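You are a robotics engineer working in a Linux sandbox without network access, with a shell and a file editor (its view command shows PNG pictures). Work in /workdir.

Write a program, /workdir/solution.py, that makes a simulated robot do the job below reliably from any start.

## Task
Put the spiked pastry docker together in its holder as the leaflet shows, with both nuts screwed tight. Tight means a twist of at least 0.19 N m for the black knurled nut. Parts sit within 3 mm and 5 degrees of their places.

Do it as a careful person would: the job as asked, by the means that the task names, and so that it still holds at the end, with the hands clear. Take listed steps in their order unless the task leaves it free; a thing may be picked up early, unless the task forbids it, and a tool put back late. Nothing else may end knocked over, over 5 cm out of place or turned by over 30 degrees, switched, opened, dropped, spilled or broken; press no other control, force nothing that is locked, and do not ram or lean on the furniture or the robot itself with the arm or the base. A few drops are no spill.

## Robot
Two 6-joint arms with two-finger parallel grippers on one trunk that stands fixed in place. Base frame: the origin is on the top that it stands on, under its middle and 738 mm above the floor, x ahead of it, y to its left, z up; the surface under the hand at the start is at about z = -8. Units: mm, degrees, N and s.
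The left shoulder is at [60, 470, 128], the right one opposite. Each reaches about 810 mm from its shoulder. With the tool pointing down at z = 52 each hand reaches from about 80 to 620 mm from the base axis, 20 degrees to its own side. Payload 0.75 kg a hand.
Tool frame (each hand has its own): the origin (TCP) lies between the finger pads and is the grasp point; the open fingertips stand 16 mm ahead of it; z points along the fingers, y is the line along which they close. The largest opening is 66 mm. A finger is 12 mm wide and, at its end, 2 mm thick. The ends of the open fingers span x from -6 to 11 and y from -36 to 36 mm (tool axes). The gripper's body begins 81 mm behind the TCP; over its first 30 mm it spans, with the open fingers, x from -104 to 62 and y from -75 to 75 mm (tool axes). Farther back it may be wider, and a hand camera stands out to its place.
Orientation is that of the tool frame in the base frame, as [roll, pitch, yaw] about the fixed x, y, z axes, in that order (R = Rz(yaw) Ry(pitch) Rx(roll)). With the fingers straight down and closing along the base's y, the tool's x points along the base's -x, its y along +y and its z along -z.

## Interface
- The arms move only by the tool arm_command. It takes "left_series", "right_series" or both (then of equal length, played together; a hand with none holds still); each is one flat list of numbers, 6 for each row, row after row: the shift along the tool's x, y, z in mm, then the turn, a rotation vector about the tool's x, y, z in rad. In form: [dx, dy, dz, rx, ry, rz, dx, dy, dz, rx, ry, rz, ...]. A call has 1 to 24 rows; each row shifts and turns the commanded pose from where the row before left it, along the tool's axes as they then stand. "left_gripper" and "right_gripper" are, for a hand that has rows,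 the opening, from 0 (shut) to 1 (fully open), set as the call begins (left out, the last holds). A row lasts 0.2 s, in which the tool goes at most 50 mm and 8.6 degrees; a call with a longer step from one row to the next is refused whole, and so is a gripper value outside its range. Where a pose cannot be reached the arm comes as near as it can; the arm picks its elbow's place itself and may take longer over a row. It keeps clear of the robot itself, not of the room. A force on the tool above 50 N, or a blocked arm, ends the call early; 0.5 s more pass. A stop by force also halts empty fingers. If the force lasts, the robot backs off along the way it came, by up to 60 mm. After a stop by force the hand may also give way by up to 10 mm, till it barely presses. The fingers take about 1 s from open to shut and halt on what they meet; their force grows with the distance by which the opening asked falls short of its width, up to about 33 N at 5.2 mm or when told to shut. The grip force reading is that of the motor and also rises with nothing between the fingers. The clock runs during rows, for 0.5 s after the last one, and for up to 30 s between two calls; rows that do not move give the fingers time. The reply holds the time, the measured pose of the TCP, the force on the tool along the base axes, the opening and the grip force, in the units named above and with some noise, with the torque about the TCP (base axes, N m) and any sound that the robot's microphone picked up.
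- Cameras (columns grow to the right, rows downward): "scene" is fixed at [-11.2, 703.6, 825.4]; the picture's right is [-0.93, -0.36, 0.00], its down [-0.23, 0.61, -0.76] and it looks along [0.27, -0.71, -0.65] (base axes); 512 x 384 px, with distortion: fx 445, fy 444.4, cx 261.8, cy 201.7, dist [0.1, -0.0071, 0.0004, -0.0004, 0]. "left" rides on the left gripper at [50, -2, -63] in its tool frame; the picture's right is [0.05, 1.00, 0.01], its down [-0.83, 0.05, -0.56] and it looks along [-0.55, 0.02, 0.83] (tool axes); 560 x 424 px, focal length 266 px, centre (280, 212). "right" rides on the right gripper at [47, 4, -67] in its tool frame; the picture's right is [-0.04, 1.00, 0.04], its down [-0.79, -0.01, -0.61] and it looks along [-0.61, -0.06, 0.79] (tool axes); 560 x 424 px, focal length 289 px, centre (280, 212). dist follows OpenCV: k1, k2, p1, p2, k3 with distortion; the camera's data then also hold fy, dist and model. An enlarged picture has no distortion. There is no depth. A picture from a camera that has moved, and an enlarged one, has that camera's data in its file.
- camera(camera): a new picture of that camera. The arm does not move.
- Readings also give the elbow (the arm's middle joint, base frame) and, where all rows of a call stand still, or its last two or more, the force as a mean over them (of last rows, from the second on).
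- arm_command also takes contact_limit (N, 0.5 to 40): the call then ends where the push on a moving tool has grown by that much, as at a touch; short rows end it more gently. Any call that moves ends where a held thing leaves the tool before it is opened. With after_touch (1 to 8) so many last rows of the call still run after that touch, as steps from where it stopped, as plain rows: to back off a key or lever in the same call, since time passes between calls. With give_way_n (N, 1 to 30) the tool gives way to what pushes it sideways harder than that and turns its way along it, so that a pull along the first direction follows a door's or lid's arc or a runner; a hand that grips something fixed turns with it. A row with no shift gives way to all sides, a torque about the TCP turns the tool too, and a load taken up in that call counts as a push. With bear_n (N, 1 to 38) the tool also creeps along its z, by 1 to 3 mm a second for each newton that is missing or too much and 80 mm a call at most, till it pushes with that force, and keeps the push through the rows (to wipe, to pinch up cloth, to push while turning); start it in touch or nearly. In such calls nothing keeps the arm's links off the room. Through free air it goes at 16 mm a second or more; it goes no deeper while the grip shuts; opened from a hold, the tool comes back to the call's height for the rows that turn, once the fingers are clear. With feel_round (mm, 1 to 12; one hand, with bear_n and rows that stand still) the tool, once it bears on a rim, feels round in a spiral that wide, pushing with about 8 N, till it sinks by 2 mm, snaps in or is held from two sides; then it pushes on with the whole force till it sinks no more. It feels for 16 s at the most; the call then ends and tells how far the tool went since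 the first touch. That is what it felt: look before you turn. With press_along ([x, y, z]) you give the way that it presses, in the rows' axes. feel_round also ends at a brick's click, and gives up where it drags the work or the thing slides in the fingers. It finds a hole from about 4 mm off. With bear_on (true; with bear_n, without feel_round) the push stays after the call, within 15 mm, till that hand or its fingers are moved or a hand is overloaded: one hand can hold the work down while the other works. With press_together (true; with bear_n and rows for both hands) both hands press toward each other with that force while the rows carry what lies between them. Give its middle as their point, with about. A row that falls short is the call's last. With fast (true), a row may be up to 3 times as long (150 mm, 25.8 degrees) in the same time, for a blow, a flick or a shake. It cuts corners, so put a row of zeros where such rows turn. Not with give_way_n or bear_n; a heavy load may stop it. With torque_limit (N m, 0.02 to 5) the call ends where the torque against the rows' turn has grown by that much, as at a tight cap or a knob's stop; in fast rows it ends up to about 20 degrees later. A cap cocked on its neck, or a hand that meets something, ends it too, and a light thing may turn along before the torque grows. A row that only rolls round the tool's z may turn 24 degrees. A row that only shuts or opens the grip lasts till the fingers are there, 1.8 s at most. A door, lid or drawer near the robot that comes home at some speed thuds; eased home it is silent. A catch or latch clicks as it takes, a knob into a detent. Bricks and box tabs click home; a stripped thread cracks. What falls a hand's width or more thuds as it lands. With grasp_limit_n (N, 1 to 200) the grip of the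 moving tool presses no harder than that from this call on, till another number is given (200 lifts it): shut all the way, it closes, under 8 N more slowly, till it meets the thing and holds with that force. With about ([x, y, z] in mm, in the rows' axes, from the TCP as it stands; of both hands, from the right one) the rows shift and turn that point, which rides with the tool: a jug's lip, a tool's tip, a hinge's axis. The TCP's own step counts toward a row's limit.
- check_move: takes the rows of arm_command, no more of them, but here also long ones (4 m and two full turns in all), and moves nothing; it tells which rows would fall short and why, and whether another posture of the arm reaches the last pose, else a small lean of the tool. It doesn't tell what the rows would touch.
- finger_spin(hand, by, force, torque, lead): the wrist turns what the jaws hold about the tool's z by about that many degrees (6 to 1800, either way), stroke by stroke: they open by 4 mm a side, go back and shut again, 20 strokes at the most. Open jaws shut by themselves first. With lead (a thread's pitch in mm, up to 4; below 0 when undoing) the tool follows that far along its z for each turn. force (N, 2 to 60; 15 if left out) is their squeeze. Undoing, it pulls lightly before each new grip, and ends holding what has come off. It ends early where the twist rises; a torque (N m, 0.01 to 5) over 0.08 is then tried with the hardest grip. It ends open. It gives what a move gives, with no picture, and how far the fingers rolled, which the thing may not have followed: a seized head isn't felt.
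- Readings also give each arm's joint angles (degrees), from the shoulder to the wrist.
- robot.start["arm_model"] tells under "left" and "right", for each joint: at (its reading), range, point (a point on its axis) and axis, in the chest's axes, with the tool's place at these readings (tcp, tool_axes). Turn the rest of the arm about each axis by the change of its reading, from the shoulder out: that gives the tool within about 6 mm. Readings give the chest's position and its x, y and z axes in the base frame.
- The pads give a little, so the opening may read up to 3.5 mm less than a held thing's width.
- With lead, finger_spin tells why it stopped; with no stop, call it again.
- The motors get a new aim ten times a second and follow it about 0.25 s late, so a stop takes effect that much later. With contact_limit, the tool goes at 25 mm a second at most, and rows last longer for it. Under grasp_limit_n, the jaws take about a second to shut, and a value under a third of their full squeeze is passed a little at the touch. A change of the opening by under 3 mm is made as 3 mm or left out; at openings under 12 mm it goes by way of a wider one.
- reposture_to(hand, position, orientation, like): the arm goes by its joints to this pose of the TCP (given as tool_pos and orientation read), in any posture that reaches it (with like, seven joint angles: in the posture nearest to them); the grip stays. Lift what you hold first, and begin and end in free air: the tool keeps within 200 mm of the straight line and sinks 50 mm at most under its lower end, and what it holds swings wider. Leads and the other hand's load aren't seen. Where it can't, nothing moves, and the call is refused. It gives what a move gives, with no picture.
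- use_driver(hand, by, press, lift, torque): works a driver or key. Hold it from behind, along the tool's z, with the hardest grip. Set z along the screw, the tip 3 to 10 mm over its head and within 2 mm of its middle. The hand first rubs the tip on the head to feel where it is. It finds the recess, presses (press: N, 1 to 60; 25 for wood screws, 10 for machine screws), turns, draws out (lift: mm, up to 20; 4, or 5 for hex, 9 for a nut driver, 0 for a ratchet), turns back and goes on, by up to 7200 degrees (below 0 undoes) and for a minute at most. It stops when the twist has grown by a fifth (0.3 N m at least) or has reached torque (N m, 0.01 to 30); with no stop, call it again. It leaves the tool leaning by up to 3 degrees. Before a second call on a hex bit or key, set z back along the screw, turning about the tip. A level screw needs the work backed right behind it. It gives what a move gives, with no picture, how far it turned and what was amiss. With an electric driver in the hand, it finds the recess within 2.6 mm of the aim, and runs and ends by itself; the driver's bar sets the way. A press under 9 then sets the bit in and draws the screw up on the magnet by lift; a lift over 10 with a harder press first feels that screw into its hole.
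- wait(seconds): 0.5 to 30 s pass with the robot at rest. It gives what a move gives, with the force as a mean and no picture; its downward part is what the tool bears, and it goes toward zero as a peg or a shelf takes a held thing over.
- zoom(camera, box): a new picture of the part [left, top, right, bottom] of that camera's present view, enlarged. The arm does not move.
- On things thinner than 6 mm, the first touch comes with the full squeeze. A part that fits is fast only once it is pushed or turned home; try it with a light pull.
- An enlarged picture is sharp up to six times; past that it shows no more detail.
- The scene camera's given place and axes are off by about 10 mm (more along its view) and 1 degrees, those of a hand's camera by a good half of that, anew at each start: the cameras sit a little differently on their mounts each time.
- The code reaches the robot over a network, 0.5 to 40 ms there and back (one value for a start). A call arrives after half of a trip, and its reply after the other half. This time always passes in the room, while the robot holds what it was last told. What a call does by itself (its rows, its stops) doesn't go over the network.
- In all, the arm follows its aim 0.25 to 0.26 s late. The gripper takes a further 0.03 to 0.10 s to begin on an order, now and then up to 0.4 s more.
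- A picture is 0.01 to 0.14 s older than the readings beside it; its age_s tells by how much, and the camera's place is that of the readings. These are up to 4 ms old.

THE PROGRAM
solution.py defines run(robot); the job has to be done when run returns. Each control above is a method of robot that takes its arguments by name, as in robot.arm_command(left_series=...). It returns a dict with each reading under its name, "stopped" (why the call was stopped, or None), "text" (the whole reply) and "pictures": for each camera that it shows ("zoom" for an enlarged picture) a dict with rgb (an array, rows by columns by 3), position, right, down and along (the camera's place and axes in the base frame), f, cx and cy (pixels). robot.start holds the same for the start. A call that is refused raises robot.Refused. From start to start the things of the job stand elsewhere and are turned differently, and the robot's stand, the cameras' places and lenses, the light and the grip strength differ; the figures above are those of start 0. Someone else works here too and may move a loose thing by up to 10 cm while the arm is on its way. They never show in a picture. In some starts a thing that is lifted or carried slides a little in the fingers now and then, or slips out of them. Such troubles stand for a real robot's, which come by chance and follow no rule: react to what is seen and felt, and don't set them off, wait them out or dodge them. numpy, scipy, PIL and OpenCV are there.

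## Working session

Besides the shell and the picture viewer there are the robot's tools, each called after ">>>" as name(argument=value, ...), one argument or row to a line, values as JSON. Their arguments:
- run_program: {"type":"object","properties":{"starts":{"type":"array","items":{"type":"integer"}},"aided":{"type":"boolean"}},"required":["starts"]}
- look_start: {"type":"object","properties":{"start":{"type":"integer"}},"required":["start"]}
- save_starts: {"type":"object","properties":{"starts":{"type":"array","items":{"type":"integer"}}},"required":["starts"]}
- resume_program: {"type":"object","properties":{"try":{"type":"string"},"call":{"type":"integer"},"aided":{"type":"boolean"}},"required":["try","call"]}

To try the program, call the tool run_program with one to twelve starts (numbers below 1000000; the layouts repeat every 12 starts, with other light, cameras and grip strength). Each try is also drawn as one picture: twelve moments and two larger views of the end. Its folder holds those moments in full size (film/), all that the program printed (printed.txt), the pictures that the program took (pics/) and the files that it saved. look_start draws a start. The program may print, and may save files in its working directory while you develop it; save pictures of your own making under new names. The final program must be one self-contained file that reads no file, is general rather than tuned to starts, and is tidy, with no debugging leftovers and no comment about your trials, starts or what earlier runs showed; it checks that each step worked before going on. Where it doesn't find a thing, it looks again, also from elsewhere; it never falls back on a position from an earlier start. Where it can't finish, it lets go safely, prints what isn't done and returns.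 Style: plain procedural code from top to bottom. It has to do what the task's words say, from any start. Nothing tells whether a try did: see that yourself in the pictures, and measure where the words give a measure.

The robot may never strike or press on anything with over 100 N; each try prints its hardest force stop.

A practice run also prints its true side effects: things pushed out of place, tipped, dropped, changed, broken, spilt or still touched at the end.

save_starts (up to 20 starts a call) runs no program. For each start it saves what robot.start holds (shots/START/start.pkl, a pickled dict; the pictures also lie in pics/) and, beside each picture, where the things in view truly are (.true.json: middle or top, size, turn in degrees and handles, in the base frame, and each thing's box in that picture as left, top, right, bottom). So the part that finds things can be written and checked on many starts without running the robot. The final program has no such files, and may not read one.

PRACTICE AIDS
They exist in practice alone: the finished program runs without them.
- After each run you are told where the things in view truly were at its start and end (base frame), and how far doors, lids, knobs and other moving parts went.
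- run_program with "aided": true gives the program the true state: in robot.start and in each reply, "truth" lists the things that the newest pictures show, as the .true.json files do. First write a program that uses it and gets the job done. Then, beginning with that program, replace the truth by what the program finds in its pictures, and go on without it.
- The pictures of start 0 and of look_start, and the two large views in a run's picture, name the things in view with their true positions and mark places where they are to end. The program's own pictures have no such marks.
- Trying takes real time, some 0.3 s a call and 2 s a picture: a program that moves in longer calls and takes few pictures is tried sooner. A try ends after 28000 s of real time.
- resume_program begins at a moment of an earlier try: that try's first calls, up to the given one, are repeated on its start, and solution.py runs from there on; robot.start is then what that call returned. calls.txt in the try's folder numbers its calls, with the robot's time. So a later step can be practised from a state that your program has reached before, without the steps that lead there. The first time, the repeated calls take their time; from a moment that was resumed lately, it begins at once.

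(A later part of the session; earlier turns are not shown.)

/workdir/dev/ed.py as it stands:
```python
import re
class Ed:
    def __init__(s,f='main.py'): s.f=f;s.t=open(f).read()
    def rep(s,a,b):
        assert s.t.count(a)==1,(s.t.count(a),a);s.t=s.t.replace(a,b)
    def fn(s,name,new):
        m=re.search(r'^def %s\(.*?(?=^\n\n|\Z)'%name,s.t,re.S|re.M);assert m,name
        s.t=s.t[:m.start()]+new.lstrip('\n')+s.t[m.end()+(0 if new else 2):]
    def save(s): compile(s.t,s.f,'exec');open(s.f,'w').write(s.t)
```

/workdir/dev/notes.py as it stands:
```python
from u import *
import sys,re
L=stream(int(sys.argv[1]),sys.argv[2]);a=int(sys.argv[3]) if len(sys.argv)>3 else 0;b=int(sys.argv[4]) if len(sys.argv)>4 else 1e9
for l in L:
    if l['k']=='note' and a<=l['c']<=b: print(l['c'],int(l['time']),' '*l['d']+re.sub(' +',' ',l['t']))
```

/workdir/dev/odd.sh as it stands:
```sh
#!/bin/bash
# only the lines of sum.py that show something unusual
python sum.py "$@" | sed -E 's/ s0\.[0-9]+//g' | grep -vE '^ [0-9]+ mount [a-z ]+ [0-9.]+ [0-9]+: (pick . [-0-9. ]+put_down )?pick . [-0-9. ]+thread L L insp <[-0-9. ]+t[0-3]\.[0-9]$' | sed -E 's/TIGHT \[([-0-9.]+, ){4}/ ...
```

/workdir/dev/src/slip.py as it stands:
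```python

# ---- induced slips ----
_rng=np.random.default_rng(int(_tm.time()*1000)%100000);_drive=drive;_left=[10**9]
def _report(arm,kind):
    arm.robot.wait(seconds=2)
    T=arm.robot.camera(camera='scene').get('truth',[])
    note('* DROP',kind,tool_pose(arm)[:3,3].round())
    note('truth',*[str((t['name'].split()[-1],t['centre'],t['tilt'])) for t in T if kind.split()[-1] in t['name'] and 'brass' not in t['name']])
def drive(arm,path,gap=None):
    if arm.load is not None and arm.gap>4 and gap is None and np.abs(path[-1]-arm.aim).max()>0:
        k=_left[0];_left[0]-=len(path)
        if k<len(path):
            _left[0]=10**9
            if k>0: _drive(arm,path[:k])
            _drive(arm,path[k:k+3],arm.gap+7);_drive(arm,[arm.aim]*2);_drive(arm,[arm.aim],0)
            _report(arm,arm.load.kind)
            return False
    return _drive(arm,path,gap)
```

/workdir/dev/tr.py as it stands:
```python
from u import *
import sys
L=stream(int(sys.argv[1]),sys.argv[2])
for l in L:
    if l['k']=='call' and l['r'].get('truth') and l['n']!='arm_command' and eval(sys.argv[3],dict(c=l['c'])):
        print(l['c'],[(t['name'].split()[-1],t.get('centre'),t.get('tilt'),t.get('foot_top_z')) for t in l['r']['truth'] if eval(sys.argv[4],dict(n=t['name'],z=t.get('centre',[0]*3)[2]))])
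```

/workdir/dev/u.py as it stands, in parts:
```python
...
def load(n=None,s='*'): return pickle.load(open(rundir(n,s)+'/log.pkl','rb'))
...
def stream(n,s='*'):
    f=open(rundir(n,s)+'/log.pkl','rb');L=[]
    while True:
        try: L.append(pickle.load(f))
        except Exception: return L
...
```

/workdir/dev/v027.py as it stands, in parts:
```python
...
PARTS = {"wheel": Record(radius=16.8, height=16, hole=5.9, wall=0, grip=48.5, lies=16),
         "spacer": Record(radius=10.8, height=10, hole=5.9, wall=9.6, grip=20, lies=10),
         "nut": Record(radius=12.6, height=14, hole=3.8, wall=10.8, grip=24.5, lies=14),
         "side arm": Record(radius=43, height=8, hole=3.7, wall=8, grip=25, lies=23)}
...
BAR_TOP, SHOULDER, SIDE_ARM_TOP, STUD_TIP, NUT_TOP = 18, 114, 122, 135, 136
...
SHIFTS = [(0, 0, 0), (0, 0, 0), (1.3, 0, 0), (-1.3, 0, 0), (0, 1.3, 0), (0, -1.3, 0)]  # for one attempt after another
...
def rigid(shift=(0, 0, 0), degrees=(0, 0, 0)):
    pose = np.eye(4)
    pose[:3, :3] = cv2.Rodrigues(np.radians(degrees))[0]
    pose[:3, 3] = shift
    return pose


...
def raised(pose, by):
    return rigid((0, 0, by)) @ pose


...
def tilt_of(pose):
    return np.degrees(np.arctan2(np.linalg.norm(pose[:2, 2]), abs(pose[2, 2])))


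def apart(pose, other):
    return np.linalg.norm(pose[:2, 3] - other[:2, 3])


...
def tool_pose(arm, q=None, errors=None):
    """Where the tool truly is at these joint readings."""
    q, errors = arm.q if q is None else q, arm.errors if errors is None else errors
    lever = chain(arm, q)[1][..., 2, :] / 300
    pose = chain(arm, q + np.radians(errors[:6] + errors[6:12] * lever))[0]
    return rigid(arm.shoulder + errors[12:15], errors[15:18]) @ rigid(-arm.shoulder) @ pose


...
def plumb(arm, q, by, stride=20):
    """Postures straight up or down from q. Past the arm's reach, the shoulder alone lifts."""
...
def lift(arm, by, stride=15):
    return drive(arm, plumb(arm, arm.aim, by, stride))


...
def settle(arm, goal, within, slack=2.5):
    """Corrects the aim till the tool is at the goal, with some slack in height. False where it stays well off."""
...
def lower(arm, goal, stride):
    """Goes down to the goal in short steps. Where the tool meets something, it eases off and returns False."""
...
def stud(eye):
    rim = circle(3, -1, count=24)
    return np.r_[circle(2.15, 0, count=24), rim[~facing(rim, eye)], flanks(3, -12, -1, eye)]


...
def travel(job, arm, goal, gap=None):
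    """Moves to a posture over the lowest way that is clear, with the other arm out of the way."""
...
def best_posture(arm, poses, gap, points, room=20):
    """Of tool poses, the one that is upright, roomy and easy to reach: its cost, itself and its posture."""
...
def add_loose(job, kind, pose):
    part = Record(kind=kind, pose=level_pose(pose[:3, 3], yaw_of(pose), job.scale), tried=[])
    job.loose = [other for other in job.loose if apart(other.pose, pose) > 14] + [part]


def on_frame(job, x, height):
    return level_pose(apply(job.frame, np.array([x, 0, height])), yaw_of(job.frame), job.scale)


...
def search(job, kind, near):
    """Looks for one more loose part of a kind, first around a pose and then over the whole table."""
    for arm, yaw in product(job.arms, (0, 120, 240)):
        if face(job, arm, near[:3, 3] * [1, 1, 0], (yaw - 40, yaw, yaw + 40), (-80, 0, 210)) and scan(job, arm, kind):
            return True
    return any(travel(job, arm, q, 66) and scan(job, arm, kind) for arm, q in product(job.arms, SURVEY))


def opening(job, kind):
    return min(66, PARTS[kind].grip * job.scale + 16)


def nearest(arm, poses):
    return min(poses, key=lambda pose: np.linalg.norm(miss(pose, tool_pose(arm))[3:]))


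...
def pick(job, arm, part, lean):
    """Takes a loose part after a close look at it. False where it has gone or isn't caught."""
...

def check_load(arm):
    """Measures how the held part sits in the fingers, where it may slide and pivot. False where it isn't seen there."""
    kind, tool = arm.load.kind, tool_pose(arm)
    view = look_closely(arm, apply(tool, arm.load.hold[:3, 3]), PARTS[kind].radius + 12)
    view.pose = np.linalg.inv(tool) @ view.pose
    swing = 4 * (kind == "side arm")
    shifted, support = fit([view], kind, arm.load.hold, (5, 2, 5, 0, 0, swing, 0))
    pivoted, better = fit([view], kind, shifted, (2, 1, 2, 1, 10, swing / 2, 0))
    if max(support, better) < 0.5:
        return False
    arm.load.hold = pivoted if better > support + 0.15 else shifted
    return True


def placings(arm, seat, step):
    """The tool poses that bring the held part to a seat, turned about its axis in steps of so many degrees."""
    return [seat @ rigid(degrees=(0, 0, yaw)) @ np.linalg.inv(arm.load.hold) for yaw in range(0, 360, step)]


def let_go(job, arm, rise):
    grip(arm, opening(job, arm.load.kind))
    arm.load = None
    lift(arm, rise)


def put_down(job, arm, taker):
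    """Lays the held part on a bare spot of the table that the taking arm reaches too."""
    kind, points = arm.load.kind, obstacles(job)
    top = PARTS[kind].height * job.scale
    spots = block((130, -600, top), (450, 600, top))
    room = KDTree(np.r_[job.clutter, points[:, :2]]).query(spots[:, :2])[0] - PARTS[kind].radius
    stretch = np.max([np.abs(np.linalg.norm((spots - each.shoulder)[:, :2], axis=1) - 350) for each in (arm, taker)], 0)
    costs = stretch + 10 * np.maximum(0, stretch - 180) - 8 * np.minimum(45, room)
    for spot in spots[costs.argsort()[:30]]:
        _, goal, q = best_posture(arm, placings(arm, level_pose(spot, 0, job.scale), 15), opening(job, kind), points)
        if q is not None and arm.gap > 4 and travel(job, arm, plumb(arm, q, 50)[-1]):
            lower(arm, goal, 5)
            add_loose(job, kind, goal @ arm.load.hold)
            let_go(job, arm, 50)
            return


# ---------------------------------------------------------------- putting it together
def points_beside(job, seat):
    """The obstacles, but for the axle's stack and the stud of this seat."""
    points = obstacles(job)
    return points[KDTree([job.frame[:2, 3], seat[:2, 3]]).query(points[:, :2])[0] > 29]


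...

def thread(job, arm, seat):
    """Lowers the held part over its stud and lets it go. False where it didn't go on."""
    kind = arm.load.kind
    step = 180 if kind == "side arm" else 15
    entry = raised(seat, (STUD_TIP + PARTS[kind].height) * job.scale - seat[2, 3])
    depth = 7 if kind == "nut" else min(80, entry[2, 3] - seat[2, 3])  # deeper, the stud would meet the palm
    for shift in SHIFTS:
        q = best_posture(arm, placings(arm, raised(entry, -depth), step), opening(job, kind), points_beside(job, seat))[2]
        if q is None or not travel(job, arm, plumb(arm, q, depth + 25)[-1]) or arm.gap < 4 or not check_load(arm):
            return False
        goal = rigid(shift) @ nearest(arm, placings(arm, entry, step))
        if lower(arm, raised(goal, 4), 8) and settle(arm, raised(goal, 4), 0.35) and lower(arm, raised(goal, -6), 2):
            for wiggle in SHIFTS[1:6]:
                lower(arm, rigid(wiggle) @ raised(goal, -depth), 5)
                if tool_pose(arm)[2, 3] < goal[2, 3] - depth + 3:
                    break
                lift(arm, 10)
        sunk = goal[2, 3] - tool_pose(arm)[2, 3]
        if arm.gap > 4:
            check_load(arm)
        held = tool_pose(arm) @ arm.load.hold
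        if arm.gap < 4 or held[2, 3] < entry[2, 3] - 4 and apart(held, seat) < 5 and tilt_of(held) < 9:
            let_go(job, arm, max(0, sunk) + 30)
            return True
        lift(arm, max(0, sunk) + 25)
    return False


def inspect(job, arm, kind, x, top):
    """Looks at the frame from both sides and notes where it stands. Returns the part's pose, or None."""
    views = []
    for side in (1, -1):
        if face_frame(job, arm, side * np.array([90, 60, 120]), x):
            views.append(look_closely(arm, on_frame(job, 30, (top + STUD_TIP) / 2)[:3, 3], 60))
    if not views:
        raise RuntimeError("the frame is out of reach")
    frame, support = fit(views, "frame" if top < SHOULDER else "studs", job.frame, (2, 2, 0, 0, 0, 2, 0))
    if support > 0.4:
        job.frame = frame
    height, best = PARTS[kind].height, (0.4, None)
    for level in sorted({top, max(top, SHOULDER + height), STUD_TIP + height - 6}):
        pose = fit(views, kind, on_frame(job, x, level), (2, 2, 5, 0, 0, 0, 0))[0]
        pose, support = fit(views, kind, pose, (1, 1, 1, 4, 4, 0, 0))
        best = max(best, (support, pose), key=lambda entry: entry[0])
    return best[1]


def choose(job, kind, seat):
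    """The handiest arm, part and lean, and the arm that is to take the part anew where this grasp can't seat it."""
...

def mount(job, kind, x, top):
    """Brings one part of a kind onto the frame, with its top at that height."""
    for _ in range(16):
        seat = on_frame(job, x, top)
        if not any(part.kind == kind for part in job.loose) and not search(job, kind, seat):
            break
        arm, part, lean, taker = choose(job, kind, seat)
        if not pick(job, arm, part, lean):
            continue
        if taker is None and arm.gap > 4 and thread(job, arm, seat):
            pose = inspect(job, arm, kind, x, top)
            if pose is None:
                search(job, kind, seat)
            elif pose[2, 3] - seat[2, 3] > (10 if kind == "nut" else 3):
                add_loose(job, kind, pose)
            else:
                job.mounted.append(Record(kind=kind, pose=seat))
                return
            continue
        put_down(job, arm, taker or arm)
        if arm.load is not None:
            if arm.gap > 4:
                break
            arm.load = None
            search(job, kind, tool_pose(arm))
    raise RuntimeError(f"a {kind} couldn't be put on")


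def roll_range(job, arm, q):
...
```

```bash
cd /workdir/dev && python - <<'E'
from ed import *
e=Ed()
e.rep("height, best = PARTS[kind].height, (0.4, None)","height, best = PARTS[kind].height, (0.5, None)")
e.rep('''def check_load(arm):''','''def holding(arm):
    """False too where the part has slipped out and the fingers have shut on a stud."""
    return arm.load is not None and arm.gap > 0.65 * PARTS[arm.load.kind].grip


def check_load(arm):''')
e.rep('''        if q is not None and arm.gap > 4 and travel(job, arm, plumb(arm, q, 50)[-1]):''','''        if q is not None and holding(arm) and travel(job, arm, plumb(arm, q, 50)[-1]):''')
e.fn('thread','''def thread(job, arm, seat):
    """Lowers the held part over its stud and lets it go. Where it doesn't go on, it stays in the hand."""
    kind = arm.load.kind
    step = 180 if kind == "side arm" else 15
    entry = raised(seat, (STUD_TIP + PARTS[kind].height) * job.scale - seat[2, 3])
    depth = 7 if kind == "nut" else min(80, entry[2, 3] - seat[2, 3])  # deeper, the stud would meet the palm
    for shift in SHIFTS:
        q = best_posture(arm, placings(arm, raised(entry, -depth), step), opening(job, kind), points_beside(job, seat))[2]
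        if q is None or not holding(arm) or not travel(job, arm, plumb(arm, q, depth + 25)[-1]) or not check_load(arm):
            return
        goal = rigid(shift) @ nearest(arm, placings(arm, entry, step))
        if lower(arm, raised(goal, 4), 8) and settle(arm, raised(goal, 4), 0.35) and lower(arm, raised(goal, -6), 2):
            for wiggle in SHIFTS[1:6]:
                lower(arm, rigid(wiggle) @ raised(goal, -depth), 5)
                if tool_pose(arm)[2, 3] < goal[2, 3] - depth + 3 or not holding(arm):
                    break
                lift(arm, 10)
        sunk = max(0, goal[2, 3] - tool_pose(arm)[2, 3])
        check_load(arm)
        held = tool_pose(arm) @ arm.load.hold
        if not holding(arm) or held[2, 3] < entry[2, 3] - 4 and apart(held, seat) < 5 and tilt_of(held) < 9:
            let_go(job, arm, sunk + 30)
            return
        lift(arm, sunk + 25)
''')
e.fn('mount','''def mount(job, kind, x, top):
    """Brings one part of a kind onto the frame, with its top at that height."""
    for _ in range(16):
        seat = on_frame(job, x, top)
        if not any(part.kind == kind for part in job.loose) and not search(job, kind, seat):
            break
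        arm, part, lean, taker = choose(job, kind, seat)
        if not pick(job, arm, part, lean):
            continue
        if taker is None:
            thread(job, arm, seat)
        if holding(arm) and put_down(job, arm, taker or arm):
            continue
        if holding(arm):
            break
        if arm.load is not None:
            let_go(job, arm, 30)
        last_held = tool_pose(arm)
        pose = inspect(job, taker or arm, kind, x, top)
        if pose is None:
            search(job, kind, last_held)
        elif pose[2, 3] - seat[2, 3] > (10 if kind == "nut" else 3):
            add_loose(job, kind, pose)
        else:
            job.mounted.append(Record(kind=kind, pose=seat))
            return
    raise RuntimeError(f"a {kind} couldn't be put on")
''')
e.rep('''"""Lays the held part on a bare spot of the table that the taking arm reaches too."""''','''"""Lays the held part on a bare spot of the table that the taking arm reaches too. False where it can't."""''')
e.rep('''            let_go(job, arm, 50)
            return
''','''            let_go(job, arm, 50)
            return True
    return False
''')
e.rep('''    if max(support, better) < 0.5:
        return False''','''    if max(support, better) < 0.5 or not holding(arm):
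        return False''')
e.save()
E
cat > t25.py <<'E'
from u import *
import sys,collections
S=collections.defaultdict(list)
for d in glob.glob('/workdir/runs/02[578]_start*'):
    n=int(d.split('/')[-1][:3]);s=d.split('start')[-1]
    for l in stream(n,s):
        if l['k']=='fit':
            by=[b for b in l['by'] if b in('check_load','pick','measure_frame','search','scan')]
            if by and by[-1] in('check_load','pick','measure_frame'): S[by[-1],l['kind']].append((round(float(l['support']),2),n,int(s),l['c']))
for k,v in sorted(S.items()): print(k,len(v),np.median([x[0] for x in v]),sorted(v)[:7])
E
python t25.py
```

```text
('check_load', 'nut') 110 0.94 [(0.32, 28, 52, 873), (0.34, 28, 52, 870), (0.34, 28, 52, 870), (0.34, 28, 52, 873), (0.74, 25, 41, 677), (0.75, 25, 41, 677), (0.76, 28, 44, 1126)]
('check_load', 'side arm') 50 0.91 [(0.56, 27, 55, 852), (0.79, 27, 50, 790), (0.8, 27, 50, 790), (0.82, 25, 48, 779), (0.82, 27, 51, 770), (0.83, 27, 54, 706), (0.84, 25, 48, 779)]
('check_load', 'spacer') 206 0.82 [(0.65, 27, 55, 719), (0.66, 25, 45, 583), (0.67, 25, 44, 308), (0.67, 25, 45, 583), (0.67, 27, 55, 719), (0.68, 27, 52, 361), (0.7, 27, 54, 356)]
('check_load', 'wheel') 212 0.84 [(0.28, 28, 41, 1018), (0.28, 28, 41, 1021), (0.28, 28, 41, 1021), (0.29, 28, 41, 1018), (0.68, 25, 45, 525), (0.68, 27, 52, 546), (0.68, 27, 55, 669)]
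('measure_frame', 'axle') 95 0.88 [(0.57, 27, 52, 253), (0.6, 28, 52, 250), (0.69, 28, 46, 235), (0.71, 27, 52, 253), (0.71, 28, 52, 250), (0.72, 25, 46, 235), (0.73, 27, 55, 260)]
('measure_frame', 'frame') 48 0.775 [(0.56, 27, 54, 239), (0.66, 27, 49, 244), (0.69, 27, 52, 253), (0.69, 28, 41, 217), (0.69, 28, 52, 250), (0.7, 27, 51, 254), (0.7, 27, 54, 239)]
('measure_frame', 'post') 95 0.85 [(0.62, 25, 41, 210), (0.65, 28, 46, 235), (0.71, 25, 46, 235), (0.71, 27, 51, 254), (0.73, 27, 55, 260), (0.74, 25, 48, 244), (0.74, 27, 49, 244)]
('pick', 'nut') 50 0.92 [(0.0, 27, 49, 1027), (0.0, 28, 52, 390), (0.72, 28, 52, 709), (0.73, 28, 52, 515), (0.74, 28, 52, 621), (0.76, 28, 52, 783), (0.78, 28, 44, 1112)]
('pick', 'side arm') 25 0.96 [(0.7, 28, 46, 546), (0.78, 28, 46, 447), (0.88, 25, 41, 624), (0.9, 27, 54, 676), (0.91, 27, 49, 750), (0.92, 28, 41, 394), (0.94, 28, 44, 653)]
('pick', 'spacer') 65 0.93 [(0.0, 28, 41, 358), (0.82, 27, 54, 551), (0.83, 25, 47, 424), (0.85, 27, 49, 380), (0.86, 25, 47, 398), (0.86, 28, 41, 819), (0.86, 28, 46, 733)]
('pick', 'wheel') 83 0.91 [(0.0, 25, 48, 696), (0.14, 28, 52, 811), (0.26, 27, 51, 528), (0.79, 28, 52, 894), (0.81, 27, 50, 254), (0.81, 27, 55, 307), (0.81, 27, 55, 458)]
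```

```bash
cd /workdir/dev && cat > src/slip2.py <<'E'
_pick=pick
def pick(job,arm,part,lean):
    _left[0]=10**9
    r=_pick(job,arm,part,lean)
    if r and _rng.random()<0.3: _left[0]=int(_rng.integers(0,40))
    return r
E
cat main.py src/hook.py src/slip.py src/slip2.py > ../solution.py && python -c "exec(open('../solution.py').read())" && rm -f log.pkl; python -m pyflakes main.py 2>&1 | head
```

```text
python3.13: No module named pyflakes
```

>>> run_program(
  starts=[56,57,58,59,60,61],
  aided=true,
)

```text
start 56: the program ran to its end; ended at 1115 s after 1303 calls; force stops 0; side effects: none; picture: runs/029_start56/film.png
truly, at the start (base frame, mm): spiked wheel middle [389.0, -443.0, 5.0], turned -103.0 degrees; blue spacer middle [433.0, -356.0, 1.0], turned -50.0 degrees; spiked wheel middle [349.0, -152.0, 5.0], turned 70.0 degrees; blue spacer middle [391.0, -326.0, 1.0], turned 56.0 degrees; spiked wheel middle [374.0, 17.0, 5.0], turned 75.0 degrees; blue spacer middle [230.0, -372.0, 1.0], turned 103.0 degrees; spiked wheel middle [256.0, -54.0, 5.0], turned -25.0 degrees; side arm middle [338.0, -565.0, 16.0], turned -26.0 degrees; black knurled nut middle [161.0, -200.0, 4.0], turned -145.0 degrees; black knurled nut middle [189.0, -279.0, 4.0], turned 51.0 degrees; press base middle [269.0, 501.0, 92.0], turned -86.0 degrees; docker frame middle [321.0, -314.0, 73.0], turned -86.0 degrees; chestnut paste roll middle [367.0, 394.0, 18.0], turned -139.0 degrees; press leaflet middle [533.0, 517.0, 126.0], turned -86.0 degrees; paste board middle [367.0, 394.0, -2.0], turned -139.0 degrees; red seal ring middle [300.0, 345.0, -1.0]
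truly, at the end (base frame, mm): spiked wheel middle [315.0, -223.0, 24.0], turned 39.0 degrees; spiked wheel middle [315.0, -223.0, 106.0], turned 66.0 degrees; spiked wheel middle [316.0, -223.0, 78.0], turned 22.0 degrees; spiked wheel middle [316.0, -223.0, 51.0], turned 88.0 degrees; side arm middle [318.0, -255.0, 121.0], turned 93.0 degrees; black knurled nut middle [319.0, -286.0, 132.0], turned 43.0 degrees; black knurled nut middle [316.0, -223.0, 132.0], turned -119.0 degrees; press base middle [269.0, 501.0, 92.0], turned -86.0 degrees; short rest middle [338.0, -565.0, 4.0], turned -116.0 degrees; chestnut paste roll middle [367.0, 394.0, 18.0], turned -139.0 degrees; docker frame middle [320.0, -314.0, 73.0], turned -87.0 degrees; press leaflet middle [533.0, 517.0, 126.0], turned -86.0 degrees; long sleeve middle [382.0, 695.0, 49.0], turned -86.0 degrees; paste board middle [367.0, 394.0, -2.0], turned -139.0 degrees; barrel shelf middle [253.0, 674.0, 15.0], turned 4.0 degrees; red seal ring middle [300.0, 345.0, -1.0]
The docker is put together and both nuts are tight.

start 57: the program ran to its end; ended at 1198 s after 1242 calls; force stops 0; side effects: none; picture: runs/029_start57/film.png
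truly, at the start (base frame, mm): spiked wheel middle [476.0, 173.0, 4.0], turned 16.0 degrees; blue spacer middle [291.0, -162.0, 1.0], turned 101.0 degrees; spiked wheel middle [295.0, -537.0, 4.0], turned -159.0 degrees; blue spacer middle [437.0, -192.0, 1.0], turned 81.0 degrees; spiked wheel middle [421.0, 11.0, 4.0], turned -35.0 degrees; blue spacer middle [93.0, -218.0, 1.0], turned -7.0 degrees; spiked wheel middle [434.0, -121.0, 4.0], turned -156.0 degrees; side arm middle [241.0, -418.0, 15.0], turned 60.0 degrees; black knurled nut middle [269.0, -65.0, 3.0], turned 165.0 degrees; black knurled nut middle [192.0, -188.0, 3.0], turned -11.0 degrees; docker frame middle [347.0, -203.0, 71.0], turned -84.0 degrees; short rest middle [247.0, -410.0, 3.0], turned -51.0 degrees; docker leaflet middle [606.0, -175.0, 118.0], turned -88.0 degrees; brass thumb nut middle [302.0, 283.0, 2.0], turned -115.0 degrees; brass thumb nut middle [376.0, 307.0, 2.0], turned -116.0 degrees; round knob middle [479.0, 300.0, 7.0], turned -76.0 degrees
truly, at the end (base frame, mm): spiked wheel middle [339.0, -112.0, 104.0], turned 40.0 degrees; spiked wheel middle [339.0, -112.0, 23.0], turned 30.0 degrees; spiked wheel middle [339.0, -112.0, 77.0], turned -169.0 degrees; spiked wheel middle [339.0, -112.0, 50.0], turned 124.0 degrees; side arm middle [342.0, -143.0, 119.0], turned 96.0 degrees; black knurled nut middle [345.0, -175.0, 131.0], turned -120.0 degrees; black knurled nut middle [339.0, -112.0, 131.0], turned -8.0 degrees; chestnut paste roll middle [384.0, 509.0, 18.0], turned -115.0 degrees; red seal ring middle [300.0, 460.0, -2.0]; press base middle [292.0, 621.0, 80.0], turned -114.0 degrees; catch cup middle [194.0, 466.0, 6.0], turned -100.0 degrees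; short rest middle [252.0, -413.0, 3.0], turned -50.0 degrees; paste board middle [384.0, 509.0, -3.0], turned -115.0 degrees; clear barrel middle [330.0, 365.0, 21.0], turned -123.0 degrees; piston middle [416.0, 404.0, 36.0], turned -67.0 degrees; press leaflet middle [530.0, 636.0, 118.0], turned -84.0 degrees
The docker is put together and both nuts are tight.

start 58: the program ran to its end; ended at 1145 s after 1202 calls; force stops 0; side effects: none; picture: runs/029_start58/film.png
truly, at the start (base frame, mm): spiked wheel middle [340.0, 50.0, 5.0], turned -71.0 degrees; blue spacer middle [183.0, -24.0, 2.0], turned -116.0 degrees; spiked wheel middle [235.0, 85.0, 5.0], turned 104.0 degrees; blue spacer middle [95.0, 12.0, 2.0], turned 45.0 degrees; spiked wheel middle [269.0, -127.0, 5.0], turned -72.0 degrees; blue spacer middle [140.0, -92.0, 2.0], turned -178.0 degrees; spiked wheel middle [434.0, -114.0, 5.0], turned -141.0 degrees; side arm middle [483.0, -385.0, 16.0], turned -127.0 degrees; black knurled nut middle [215.0, -253.0, 4.0], turned 17.0 degrees; black knurled nut middle [158.0, -189.0, 4.0], turned 120.0 degrees; docker frame middle [359.0, -154.0, 73.0], turned -83.0 degrees; docker leaflet middle [616.0, -19.0, 128.0], turned -89.0 degrees; brass thumb nut middle [360.0, 283.0, 4.0], turned -81.0 degrees; brass thumb nut middle [280.0, 285.0, 4.0], turned -97.0 degrees; round knob middle [455.0, 330.0, 8.0], turned -101.0 degrees; short rest middle [489.0, -371.0, 4.0], turned -98.0 degrees
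truly, at the end (base frame, mm): spiked wheel middle [348.0, -62.0, 79.0], turned -175.0 degrees; spiked wheel middle [348.0, -62.0, 52.0], turned -70.0 degrees; blue spacer middle [348.0, -62.0, 93.0], turned -2.0 degrees; spiked wheel middle [348.0, -62.0, 24.0], turned 44.0 degrees; spiked wheel middle [349.0, -62.0, 107.0], turned -91.0 degrees; side arm middle [351.0, -94.0, 122.0], turned -84.0 degrees; black knurled nut middle [355.0, -125.0, 133.0], turned 153.0 degrees; black knurled nut middle [348.0, -62.0, 133.0], turned -133.0 degrees; red seal ring middle [295.0, 505.0, -1.0]; chestnut paste roll middle [410.0, 516.0, 16.0], turned -48.0 degrees; catch cup middle [219.0, 463.0, 6.0], turned -55.0 degrees; clear barrel middle [332.0, 376.0, 22.0], turned -98.0 degrees; paste board middle [410.0, 516.0, -2.0], turned -48.0 degrees; perforated die middle [199.0, 386.0, 10.0], turned -118.0 degrees; press base middle [208.0, 646.0, 88.0], turned -102.0 degrees; piston middle [449.0, 449.0, 37.0], turned -88.0 degrees
The docker is put together and both nuts are tight.

start 59: the program ran to its end; ended at 1268 s after 1495 calls; force stops 0; side effects: none; picture: runs/029_start59/film.png
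truly, at the start (base frame, mm): spiked wheel middle [217.0, -306.0, -1.0], turned -10.0 degrees; blue spacer middle [85.0, -271.0, -4.0], turned 93.0 degrees; spiked wheel middle [239.0, -132.0, -1.0], turned 161.0 degrees; blue spacer middle [166.0, -328.0, -4.0], turned -122.0 degrees; spiked wheel middle [164.0, -186.0, -1.0], turned -5.0 degrees; blue spacer middle [177.0, 147.0, -4.0], turned 146.0 degrees; spiked wheel middle [311.0, 97.0, -1.0], turned -146.0 degrees; side arm middle [342.0, -399.0, 11.0], turned -69.0 degrees; black knurled nut middle [382.0, -211.0, -2.0], turned -134.0 degrees; black knurled nut middle [175.0, -6.0, -2.0], turned 36.0 degrees; clear barrel middle [376.0, 385.0, 14.0], turned -91.0 degrees; red seal ring middle [387.0, 499.0, -6.0]; piston middle [454.0, 382.0, 33.0], turned -110.0 degrees; chestnut paste roll middle [508.0, 471.0, 12.0], turned -50.0 degrees; short rest middle [332.0, -408.0, -1.0], turned -143.0 degrees; catch cup middle [308.0, 436.0, 2.0], turned -138.0 degrees
truly, at the end (base frame, mm): spiked wheel middle [315.0, -96.0, 46.0], turned -103.0 degrees; spiked wheel middle [316.0, -96.0, 74.0], turned 106.0 degrees; spiked wheel middle [315.0, -95.0, 19.0], turned 77.0 degrees; spiked wheel middle [315.0, -96.0, 102.0], turned 105.0 degrees; side arm middle [312.0, -128.0, 116.0], turned -96.0 degrees; black knurled nut middle [315.0, -96.0, 128.0], turned -9.0 degrees; black knurled nut middle [311.0, -138.0, 128.0], turned -57.0 degrees; catch cup middle [308.0, 436.0, 2.0], turned -138.0 degrees; red seal ring middle [387.0, 499.0, -6.0]; short rest middle [331.0, -408.0, -1.0], turned -143.0 degrees; clear barrel middle [376.0, 385.0, 14.0], turned -91.0 degrees; perforated die middle [238.0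, 377.0, 7.0], turned -112.0 degrees; press base middle [395.0, 624.0, 81.0], turned -96.0 degrees; piston middle [454.0, 382.0, 33.0], turned -110.0 degrees; chestnut paste roll middle [508.0, 471.0, 12.0], turned -50.0 degrees; guide bush middle [239.0, 295.0, 0.0], turned -63.0 degrees
Not finished: a nut couldn't be put on. On the frame: wheel, spacer, wheel, spacer, wheel, spacer, wheel, side arm, nut.

start 60: the program ran to its end; ended at 1239 s after 1395 calls; force stops 0; side effects: none; picture: runs/029_start60/film.png
truly, at the start (base frame, mm): spiked wheel middle [225.0, -403.0, 0.0], turned 76.0 degrees; blue spacer middle [336.0, -254.0, -3.0], turned -163.0 degrees; spiked wheel middle [99.0, -237.0, 0.0], turned 112.0 degrees; blue spacer middle [207.0, 19.0, -3.0], turned 54.0 degrees; spiked wheel middle [364.0, -15.0, 0.0], turned 102.0 degrees; blue spacer middle [431.0, 96.0, -3.0], turned 160.0 degrees; spiked wheel middle [283.0, -336.0, 0.0], turned -93.0 degrees; side arm middle [147.0, -348.0, 12.0], turned 127.0 degrees; black knurled nut middle [393.0, -312.0, -1.0], turned -46.0 degrees; black knurled nut middle [114.0, -84.0, -1.0], turned -104.0 degrees; chestnut paste roll middle [413.0, 432.0, 14.0], turned -34.0 degrees; clear barrel middle [335.0, 373.0, 17.0], turned -63.0 degrees; paste board middle [413.0, 432.0, -5.0], turned -34.0 degrees; red seal ring middle [315.0, 455.0, -5.0]; piston middle [422.0, 327.0, 33.0], turned -104.0 degrees; press leaflet middle [573.0, 614.0, 115.0], turned -92.0 degrees
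truly, at the end (base frame, mm): spiked wheel middle [291.0, -115.0, 65.0], turned -10.0 degrees; spiked wheel middle [290.0, -115.0, 17.0], turned 170.0 degrees; blue spacer middle [290.0, -115.0, 29.0], turned 155.0 degrees; spiked wheel middle [290.0, -115.0, 41.0], turned -145.0 degrees; blue spacer middle [290.0, -114.0, 53.0], turned -25.0 degrees; spiked wheel middle [291.0, -115.0, 90.0], turned -85.0 degrees; side arm middle [290.0, -143.0, 103.0], turned 88.0 degrees; black knurled nut middle [288.0, -171.0, 113.0], turned 33.0 degrees; black knurled nut middle [290.0, -115.0, 113.0], turned -131.0 degrees; catch cup middle [229.0, 503.0, 3.0], turned -60.0 degrees; red seal ring middle [315.0, 455.0, -5.0]; press base middle [309.0, 620.0, 86.0], turned -92.0 degrees; clear barrel middle [335.0, 373.0, 17.0], turned -63.0 degrees; chestnut paste roll middle [413.0, 432.0, 14.0], turned -34.0 degrees; paste board middle [413.0, 432.0, -5.0], turned -34.0 degrees; perforated die middle [199.0, 362.0, 7.0], turned -79.0 degrees
The docker is put together and both nuts are tight.

start 61: the program ran to its end; ended at 1150 s after 1507 calls; force stops 0; side effects: none; picture: runs/029_start61/film.png
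truly, at the start (base frame, mm): spiked wheel middle [519.0, 122.0, 0.0], turned 174.0 degrees; blue spacer middle [184.0, -455.0, -3.0], turned -46.0 degrees; spiked wheel middle [348.0, 161.0, 0.0], turned -149.0 degrees; blue spacer middle [229.0, 51.0, -3.0], turned 77.0 degrees; spiked wheel middle [221.0, -117.0, 0.0], turned -29.0 degrees; blue spacer middle [248.0, -337.0, -3.0], turned 173.0 degrees; spiked wheel middle [267.0, 136.0, 0.0], turned -66.0 degrees; side arm middle [129.0, -282.0, 11.0], turned -176.0 degrees; black knurled nut middle [265.0, 24.0, -1.0], turned -139.0 degrees; black knurled nut middle [90.0, -167.0, -1.0], turned 178.0 degrees; docker frame middle [288.0, -151.0, 68.0], turned -97.0 degrees; docker leaflet middle [572.0, -194.0, 121.0], turned -99.0 degrees; brass thumb nut middle [364.0, 283.0, -2.0], turned -85.0 degrees; short rest middle [142.0, -281.0, -1.0], turned -105.0 degrees; guide bush middle [232.0, 349.0, 0.0], turned -86.0 degrees; brass thumb nut middle [313.0, 351.0, -2.0], turned -55.0 degrees
truly, at the end (base frame, mm): spiked wheel middle [300.0, -60.0, 47.0], turned 137.0 degrees; blue spacer middle [299.0, -60.0, 88.0], turned 56.0 degrees; spiked wheel middle [300.0, -60.0, 74.0], turned -28.0 degrees; spiked wheel middle [299.0, -60.0, 19.0], turned -76.0 degrees; spiked wheel middle [299.0, -60.0, 102.0], turned -73.0 degrees; side arm middle [296.0, -93.0, 117.0], turned -97.0 degrees; black knurled nut middle [291.0, -124.0, 128.0], turned -8.0 degrees; black knurled nut middle [299.0, -60.0, 128.0], turned -68.0 degrees; catch cup middle [250.0, 505.0, 2.0], turned -94.0 degrees; perforated die middle [242.0, 422.0, 7.0], turned -67.0 degrees; red seal ring middle [353.0, 486.0, -5.0]; clear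 barrel middle [380.0, 389.0, 16.0], turned -105.0 degrees; press base middle [341.0, 670.0, 79.0], turned -63.0 degrees; brass thumb nut middle [313.0, 351.0, -2.0], turned -55.0 degrees; guide bush middle [232.0, 349.0, 0.0], turned -86.0 degrees; paste board middle [463.0, 484.0, -7.0], turned -97.0 degrees
The docker is put together and both nuts are tight.
```

```bash
cd /workdir/dev; cp main.py v029.py; ./odd.sh 29 | grep -v "screw.*T\[" | cut -c1-420
```

```text
===== 56 | scale 1.06 frame <312.4 -222.0 0.0 y-84 t0.0 s1.056> 86  10 | scale 1.06 frame <318.3 -223.6 -0.1 y-86 t0.4 s1.057> 108 10
 225 mount wheel 0 34: pick r 390.5 -442.3 16.0 thread L lower!272 [ -0.81 -0.78 -57.05] [278 F25] lower!279 [ 2.78 1.7 -56.85] L insp <316.4 -223.8 35.2 t1.3
 462 mount spacer 0 70: pick r 434.7 -355.4 10.0 thread L [482 thud]  486 * DROP spacer [ 320. -227. 165.] lower!486 [-0.14 0.34 -2.17] L?@487 insp <318.9 -222.8 73.7 t2.7
 542 mount spacer 0 96: pick r 392.6 -325.8 10.0 thread  564 * DROP spacer [ 394. -329. 133.] travel!564 insp None search pick r 405.4 -326.5 10.6 thread L L insp <318.3 -223.6 100.9 t2.8
 1047 mount nut 60 136: pick r 162.9 -199.3 14.0 thread L  1074 * DROP nut [ 320. -284. 159.] lower!1074 [ 0.41 -0.02 -5.97] L insp <321.1 -286.6 150.1 t1.0
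===== 57 | scale 1.05 frame <338.2 -112.4 0.0 y-82 t0.0 s1.054> 91  10 | scale 1.05 frame <343.9 -112.2 -0.3 y-85 t0.5 s1.054> 113 10
 221 mount wheel 0 34: pick r 295.8 -534.8 16.0 thread  248 * DROP wheel [ 345. -115. 183.] travel!248 insp <342.7 -111.6 35.4 t0.7
 256 mount spacer 0 44: pick r 97.0 -216.3 10.0 thread [274 thud]  278 * DROP spacer [ 251. -122. 193.] travel!278 insp None search pick r 440.1 -191.3 10.0 thread L L insp <343.3 -110.8 45.9 t1.7
 341 mount wheel 0 60: pick r 438.1 -120.8 16.0 thread L  385 * DROP wheel [ 344. -115. 98.] lower!385 [ 0.22 0.93 -19.59] L?@386 insp <342.2 -111.7 62.1 t2.3
 456 mount wheel 0 86: pick r 425.7 11.5 16.0 thread  477 * DROP wheel [420. 6. 103.] travel!477 insp None search pick r 425.3 19.2 16.8 thread L L insp <342.0 -110.9 90.3 t0.4
 547 mount spacer 0 96: pick r 294.8 -160.5 10.5 FAIL@562 pick r 293.6 -158.4 10.5 search FAIL@568 pick r 267.4 -100.0 10.5 thread L L insp <342.8 -110.5 100.4 t3.2
 612 mount wheel 0 112: pick l 481.7 172.9 16.0 put_down lower!642 [-0.42 0.3 -5.04] pick r 139.7 5.0 16.8 thread L lower!687 [ -0.69 0.89 -19.26] lower!696 [ 1.37 2.85 -19.56] lower!703 [ 1.2 2.26 -20.85] lower!711 [ -0.7 0.18 -19.14] lower!718 [ 2.18 -0.45 -21.44] L insp <342.7 -111.0 117.4 t0.7
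 991 mount nut 60 136: pick r 273.6 -63.6 14.0 thread L lower!1030 [ 0.08 0.93 -1.22] L insp <348.3 -175.1 148.7 t0.8
===== 58 | scale 1.06 frame <344.9 -60.1 0.0 y-80 t0.0 s1.064> 109 10 | scale 1.07 frame <350.8 -60.0 -0.2 y-83 t0.4 s1.066> 135 10
 295 mount spacer 0 44: pick r 141.6 -90.0 10.0 thread [313 thud]  317 * DROP spacer [300. -54. 188.] travel!317 insp None search pick r 184.4 -21.9 10.7 thread L L insp <350.0 -59.4 47.7 t1.9
 573 mount spacer 0 96: pick r 97.0 13.3 10.0 search FAIL@580 pick r 101.9 88.5 10.7 thread L L insp <349.8 -60.5 101.8 t1.5
===== 59 | scale 1.07 frame <312.5 -97.2 0.0 y-94 t0.0 s1.066> 96  10 | scale 1.07 frame <317.1 -97.5 -0.3 y-96 t0.3 s1.066> 117 10
 559 mount spacer 0 70: pick r 166.5 -328.2 10.0 thread [643 thud]  647 * DROP spacer [ 223. -241. 211.] travel!647 insp None search pick r 201.0 -272.8 10.7 thread L L insp <316.8 -95.9 74.2 t1.8
 776 mount spacer 0 96: pick l 178.9 145.4 10.0 put_down pick r 246.4 -5.0 10.7 thread L  846 * DROP spacer [321. -93. 162.] lower!846 [-0.63 -1.45 -8.41] L?@847 insp <317.0 -95.7 102.3 t3.3
 953 mount nut 0 136: pick r 176.3 -7.1 14.0 thread [969 thud]  973 * DROP nut [288. -66. 171.] travel!973 insp None search pick r 194.0 -132.8 14.9 thread L L L L insp None search FAIL@1119 pick r 384.5 -213.7 14.9 thread L L insp <316.7 -96.7 152.5 t1.1
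 1426 mount nut 60 136: search FAIL@1493  1495 cpu 44.86
===== 60 | scale 0.94 frame <287.0 -113.7 0.0 y-90 t0.0> 88  10 | scale 0.94 frame <290.0 -113.6 -0.4 y-91 t0.5> 110 10
 466 mount spacer 0 70: pick l 428.0 99.0 10.0 put_down pick r 130.0 -5.0 9.4 thread [517 thud]  521 * DROP spacer [ 291. -115. 159.] travel!521 insp None search pick r 171.9 0.0 9.4 thread L L insp <288.4 -113.7 65.5 t2.4
 661 mount spacer 0 96: pick r 336.5 -252.9 10.0 FAIL@675 pick r 336.6 -252.6 9.4 search FAIL@681 pick r 419.4 -221.5 9.4 thread L lower!732 [-0.12 -0.12 -0.74] L insp <289.8 -113.3 89.6 t2.3
===== 61 | scale 1.07 frame <294.5 -59.1 0.0 y-94 t0.0 s1.067> 91  10 | scale 1.07 frame <299.9 -60.3 -0.2 y-96 t0.4 s1.068> 116 10
 284 mount spacer 0 44: pick r 248.8 -336.1 10.0 thread [378 thud]  382 * DROP spacer [ 295. -232. 208.] travel!382 insp None search pick r 228.8 50.9 10.7 thread L L insp <299.2 -60.1 47.3 t1.7
 553 mount spacer 0 70: pick r 238.1 -470.6 10.7 thread [613 thud]  617 * DROP spacer [ 329. -368. 218.] travel!617 insp None search pick r 288.9 -427.4 10.7 lower!791 [ 1.26 -0.94 -0.62] thread L  814 * DROP spacer [300. -62. 131.] lower!814 [ 0.08 -0.42 -50.46] L?@815 insp <299.9 -59.3 74.8 t2.5
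 986 mount side arm 30.0 122: pick r 130.3 -282.6 23.0 thread L lower!1038 [ 2.26 1.77 -3.72] lower!1045 [ 1.09 0.57 -2.94] L insp <295.9 -91.7 129.9 t0.9
```

```bash
cd /workdir/dev && python notes.py 29 59 985 1052 | cut -c1-150; python tr.py 29 59 "985<c<1054" "'black' in n" | cut -c1-200
```

```text
985 731   < search True
985 731   > pick right nut<194.0 -132.8 14.9 y0 t0.0 s1.066> 0
986 735    travel right True <197.6 -129.3 67.0 y-89 t1.0 s1.000> [ 70. 11. 110. -4. 60. -21.]
991 738    lower True [-0.14 -0.22 0.46] push 1.7
991 738    settle True [-0.14 -0.22 -1.54] push 1.7
997 743    lower True [-0.11 0.14 0.98] push 2.6
1000 746   < pick True
1000 746   > thread right <316.4 -97.2 144.7 y-97 t0.0 s1.066>
1001 749    travel right True <317.9 -94.5 179.3 y-97 t1.1 s1.000> [ 57. 21. 73. -3. 88. -27.]
1002 749    load True <1.1 0.0 5.1 y-90 t0.2 s1.066> at <317.8 -95.7 174.2 y-7 t1.0 s1.066> gap 25.8
1004 751    lower True [-0.16 -0.3 3.76] push 1.2
1008 754    settle True [ 0.02 0.26 -1.51] push -1.1
1017 760    lower True [-0.09 0.34 1.14] push 0.3
1017 760    lower True [-0.09 0.34 0.14] push 0.3
1018 760    load True <-4.4 0.1 11.1 y-90 t0.2 s1.066> at <317.2 -92.0 145.6 y-7 t0.4 s1.066> gap 25.8
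1020 763    travel right True <317.5 -100.3 187.9 y-97 t1.3 s1.000> [ 57. 20. 73. -4. 89. -27.]
1021 763    load True <-4.8 -0.0 12.1 y-90 t0.2 s1.066> at <318.1 -95.9 175.7 y-7 t1.2 s1.066> gap 25.8
1024 765    lower True [ 0.45 -0.45 0.8 ] push 1.2
1027 767    settle True [-0.32 -0.14 1.53] push -0.3
1034 772    lower True [-0.21 -0.09 0.6 ] push 1.5
1034 772    lower True [-0.21 -0.09 -0.4 ] push 1.5
1035 772    load True <-4.4 0.1 11.1 y-90 t0.2 s1.066> at <316.6 -97.4 153.1 y-7 t0.2 s1.066> gap 25.8
1038 775   < thread None
1038 775   > inspect right nut 0 136
1039 778    travel right True <298.0 -106.0 183.4 y-156 t1.4 s1.000> [58. 17. 78. -3. 87. 34.]
1041 782    travel right True <336.9 -110.5 190.0 y-36 t0.9 s1.000> [ 54. 20. 72. -4. 89. -90.]
1042 782   < inspect None
1042 782   > search nut <314.8 -103.6 194.2 y-97 t1.0 s1.000>
1043 786    travel right True <258.6 -153.9 202.7 y-140 t1.4 s1.000> [60. 4. 92. -4. 86. 19.]
1045 788    travel right True <300.4 -181.8 205.7 y-100 t1.1 s1.000> [ 52. 4. 91. -4. 86. -29.]
1048 793    travel right True <304.5 -25.5 205.1 y100 t1.2 s1.000> [ 63. 34. 46. -4. 101. 141.]
1051 798     travel right True <299.5 -504.2 310.8 y169 t6.1 s1.000> [ -9. -24. 100. 0. 99. 2.]
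1002 [('nut', [382.0, -211.0, -2.0], 0, [-9.0, 6.0]), ('nut', [316.0, -95.0, 162.0], 179, [154.0, 170.0])]
1018 [('nut', [382.0, -211.0, -2.0], 0, [-9.0, 6.0]), ('nut', [315.0, -97.0, 139.0], 180, [132.0, 147.0])]
1021 [('nut', [382.0, -211.0, -2.0], 0, [-9.0, 6.0]), ('nut', [316.0, -101.0, 171.0], 179, [163.0, 178.0])]
1035 [('nut', [382.0, -211.0, -2.0], 0, [-9.0, 6.0]), ('nut', [314.0, -102.0, 147.0], 180, [139.0, 154.0])]
1040 [('nut', [382.0, -211.0, -2.0], 0, [-9.0, 6.0]), ('nut', [314.0, -110.0, 135.0], 140, [117.0, 153.0])]
1042 [('nut', [382.0, -211.0, -2.0], 0, [-9.0, 6.0]), ('nut', [314.0, -110.0, 135.0], 140, [117.0, 153.0])]
1044 [('nut', [382.0, -211.0, -2.0], 0, [-9.0, 6.0]), ('nut', [314.0, -110.0, 135.0], 140, [117.0, 153.0])]
1046 [('nut', [382.0, -211.0, -2.0], 0, [-9.0, 6.0]), ('nut', [314.0, -110.0, 135.0], 140, [117.0, 153.0])]
1047 [('nut', [382.0, -211.0, -2.0], 0, [-9.0, 6.0]), ('nut', [314.0, -110.0, 135.0], 140, [117.0, 153.0])]
1049 [('nut', [382.0, -211.0, -2.0], 0, [-9.0, 6.0]), ('nut', [314.0, -110.0, 135.0], 140, [117.0, 153.0])]
1050 [('nut', [382.0, -211.0, -2.0], 0, [-9.0, 6.0]), ('nut', [314.0, -110.0, 135.0], 140, [117.0, 153.0])]
```

```bash
cd /workdir/dev && cat fits.py; python fits.py 29 59 "985<l['c']<1045 and l['kind']=='nut'" 5 300
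```

```text
# fits.py run start expr cols width
from u import *
import sys
exec(open('main.py').read())
ims=[];lab=[]
for st in sys.argv[2].split(','):
  L=stream(int(sys.argv[1]),st)
  for l in L:
    if l['k']=='fit' and eval(sys.argv[3],dict(globals(),**l)):
        for v in l['views']:
            ims.append(overlay(globals(),fitview(globals(),L,v),l['kind'],l['pose']));lab.append('%d %s %.2f z%.1f t%.0f'%(v['c'],l['kind'],l['support'],l['pose'][2,3],tilt_of(l['pose'])))
print(len(ims));sl=eval(sys.argv[6]) if len(sys.argv)>6 else slice(0,40)
mont(ims[sl],int(sys.argv[4]),int(sys.argv[5]),labels=lab[sl])
17
```

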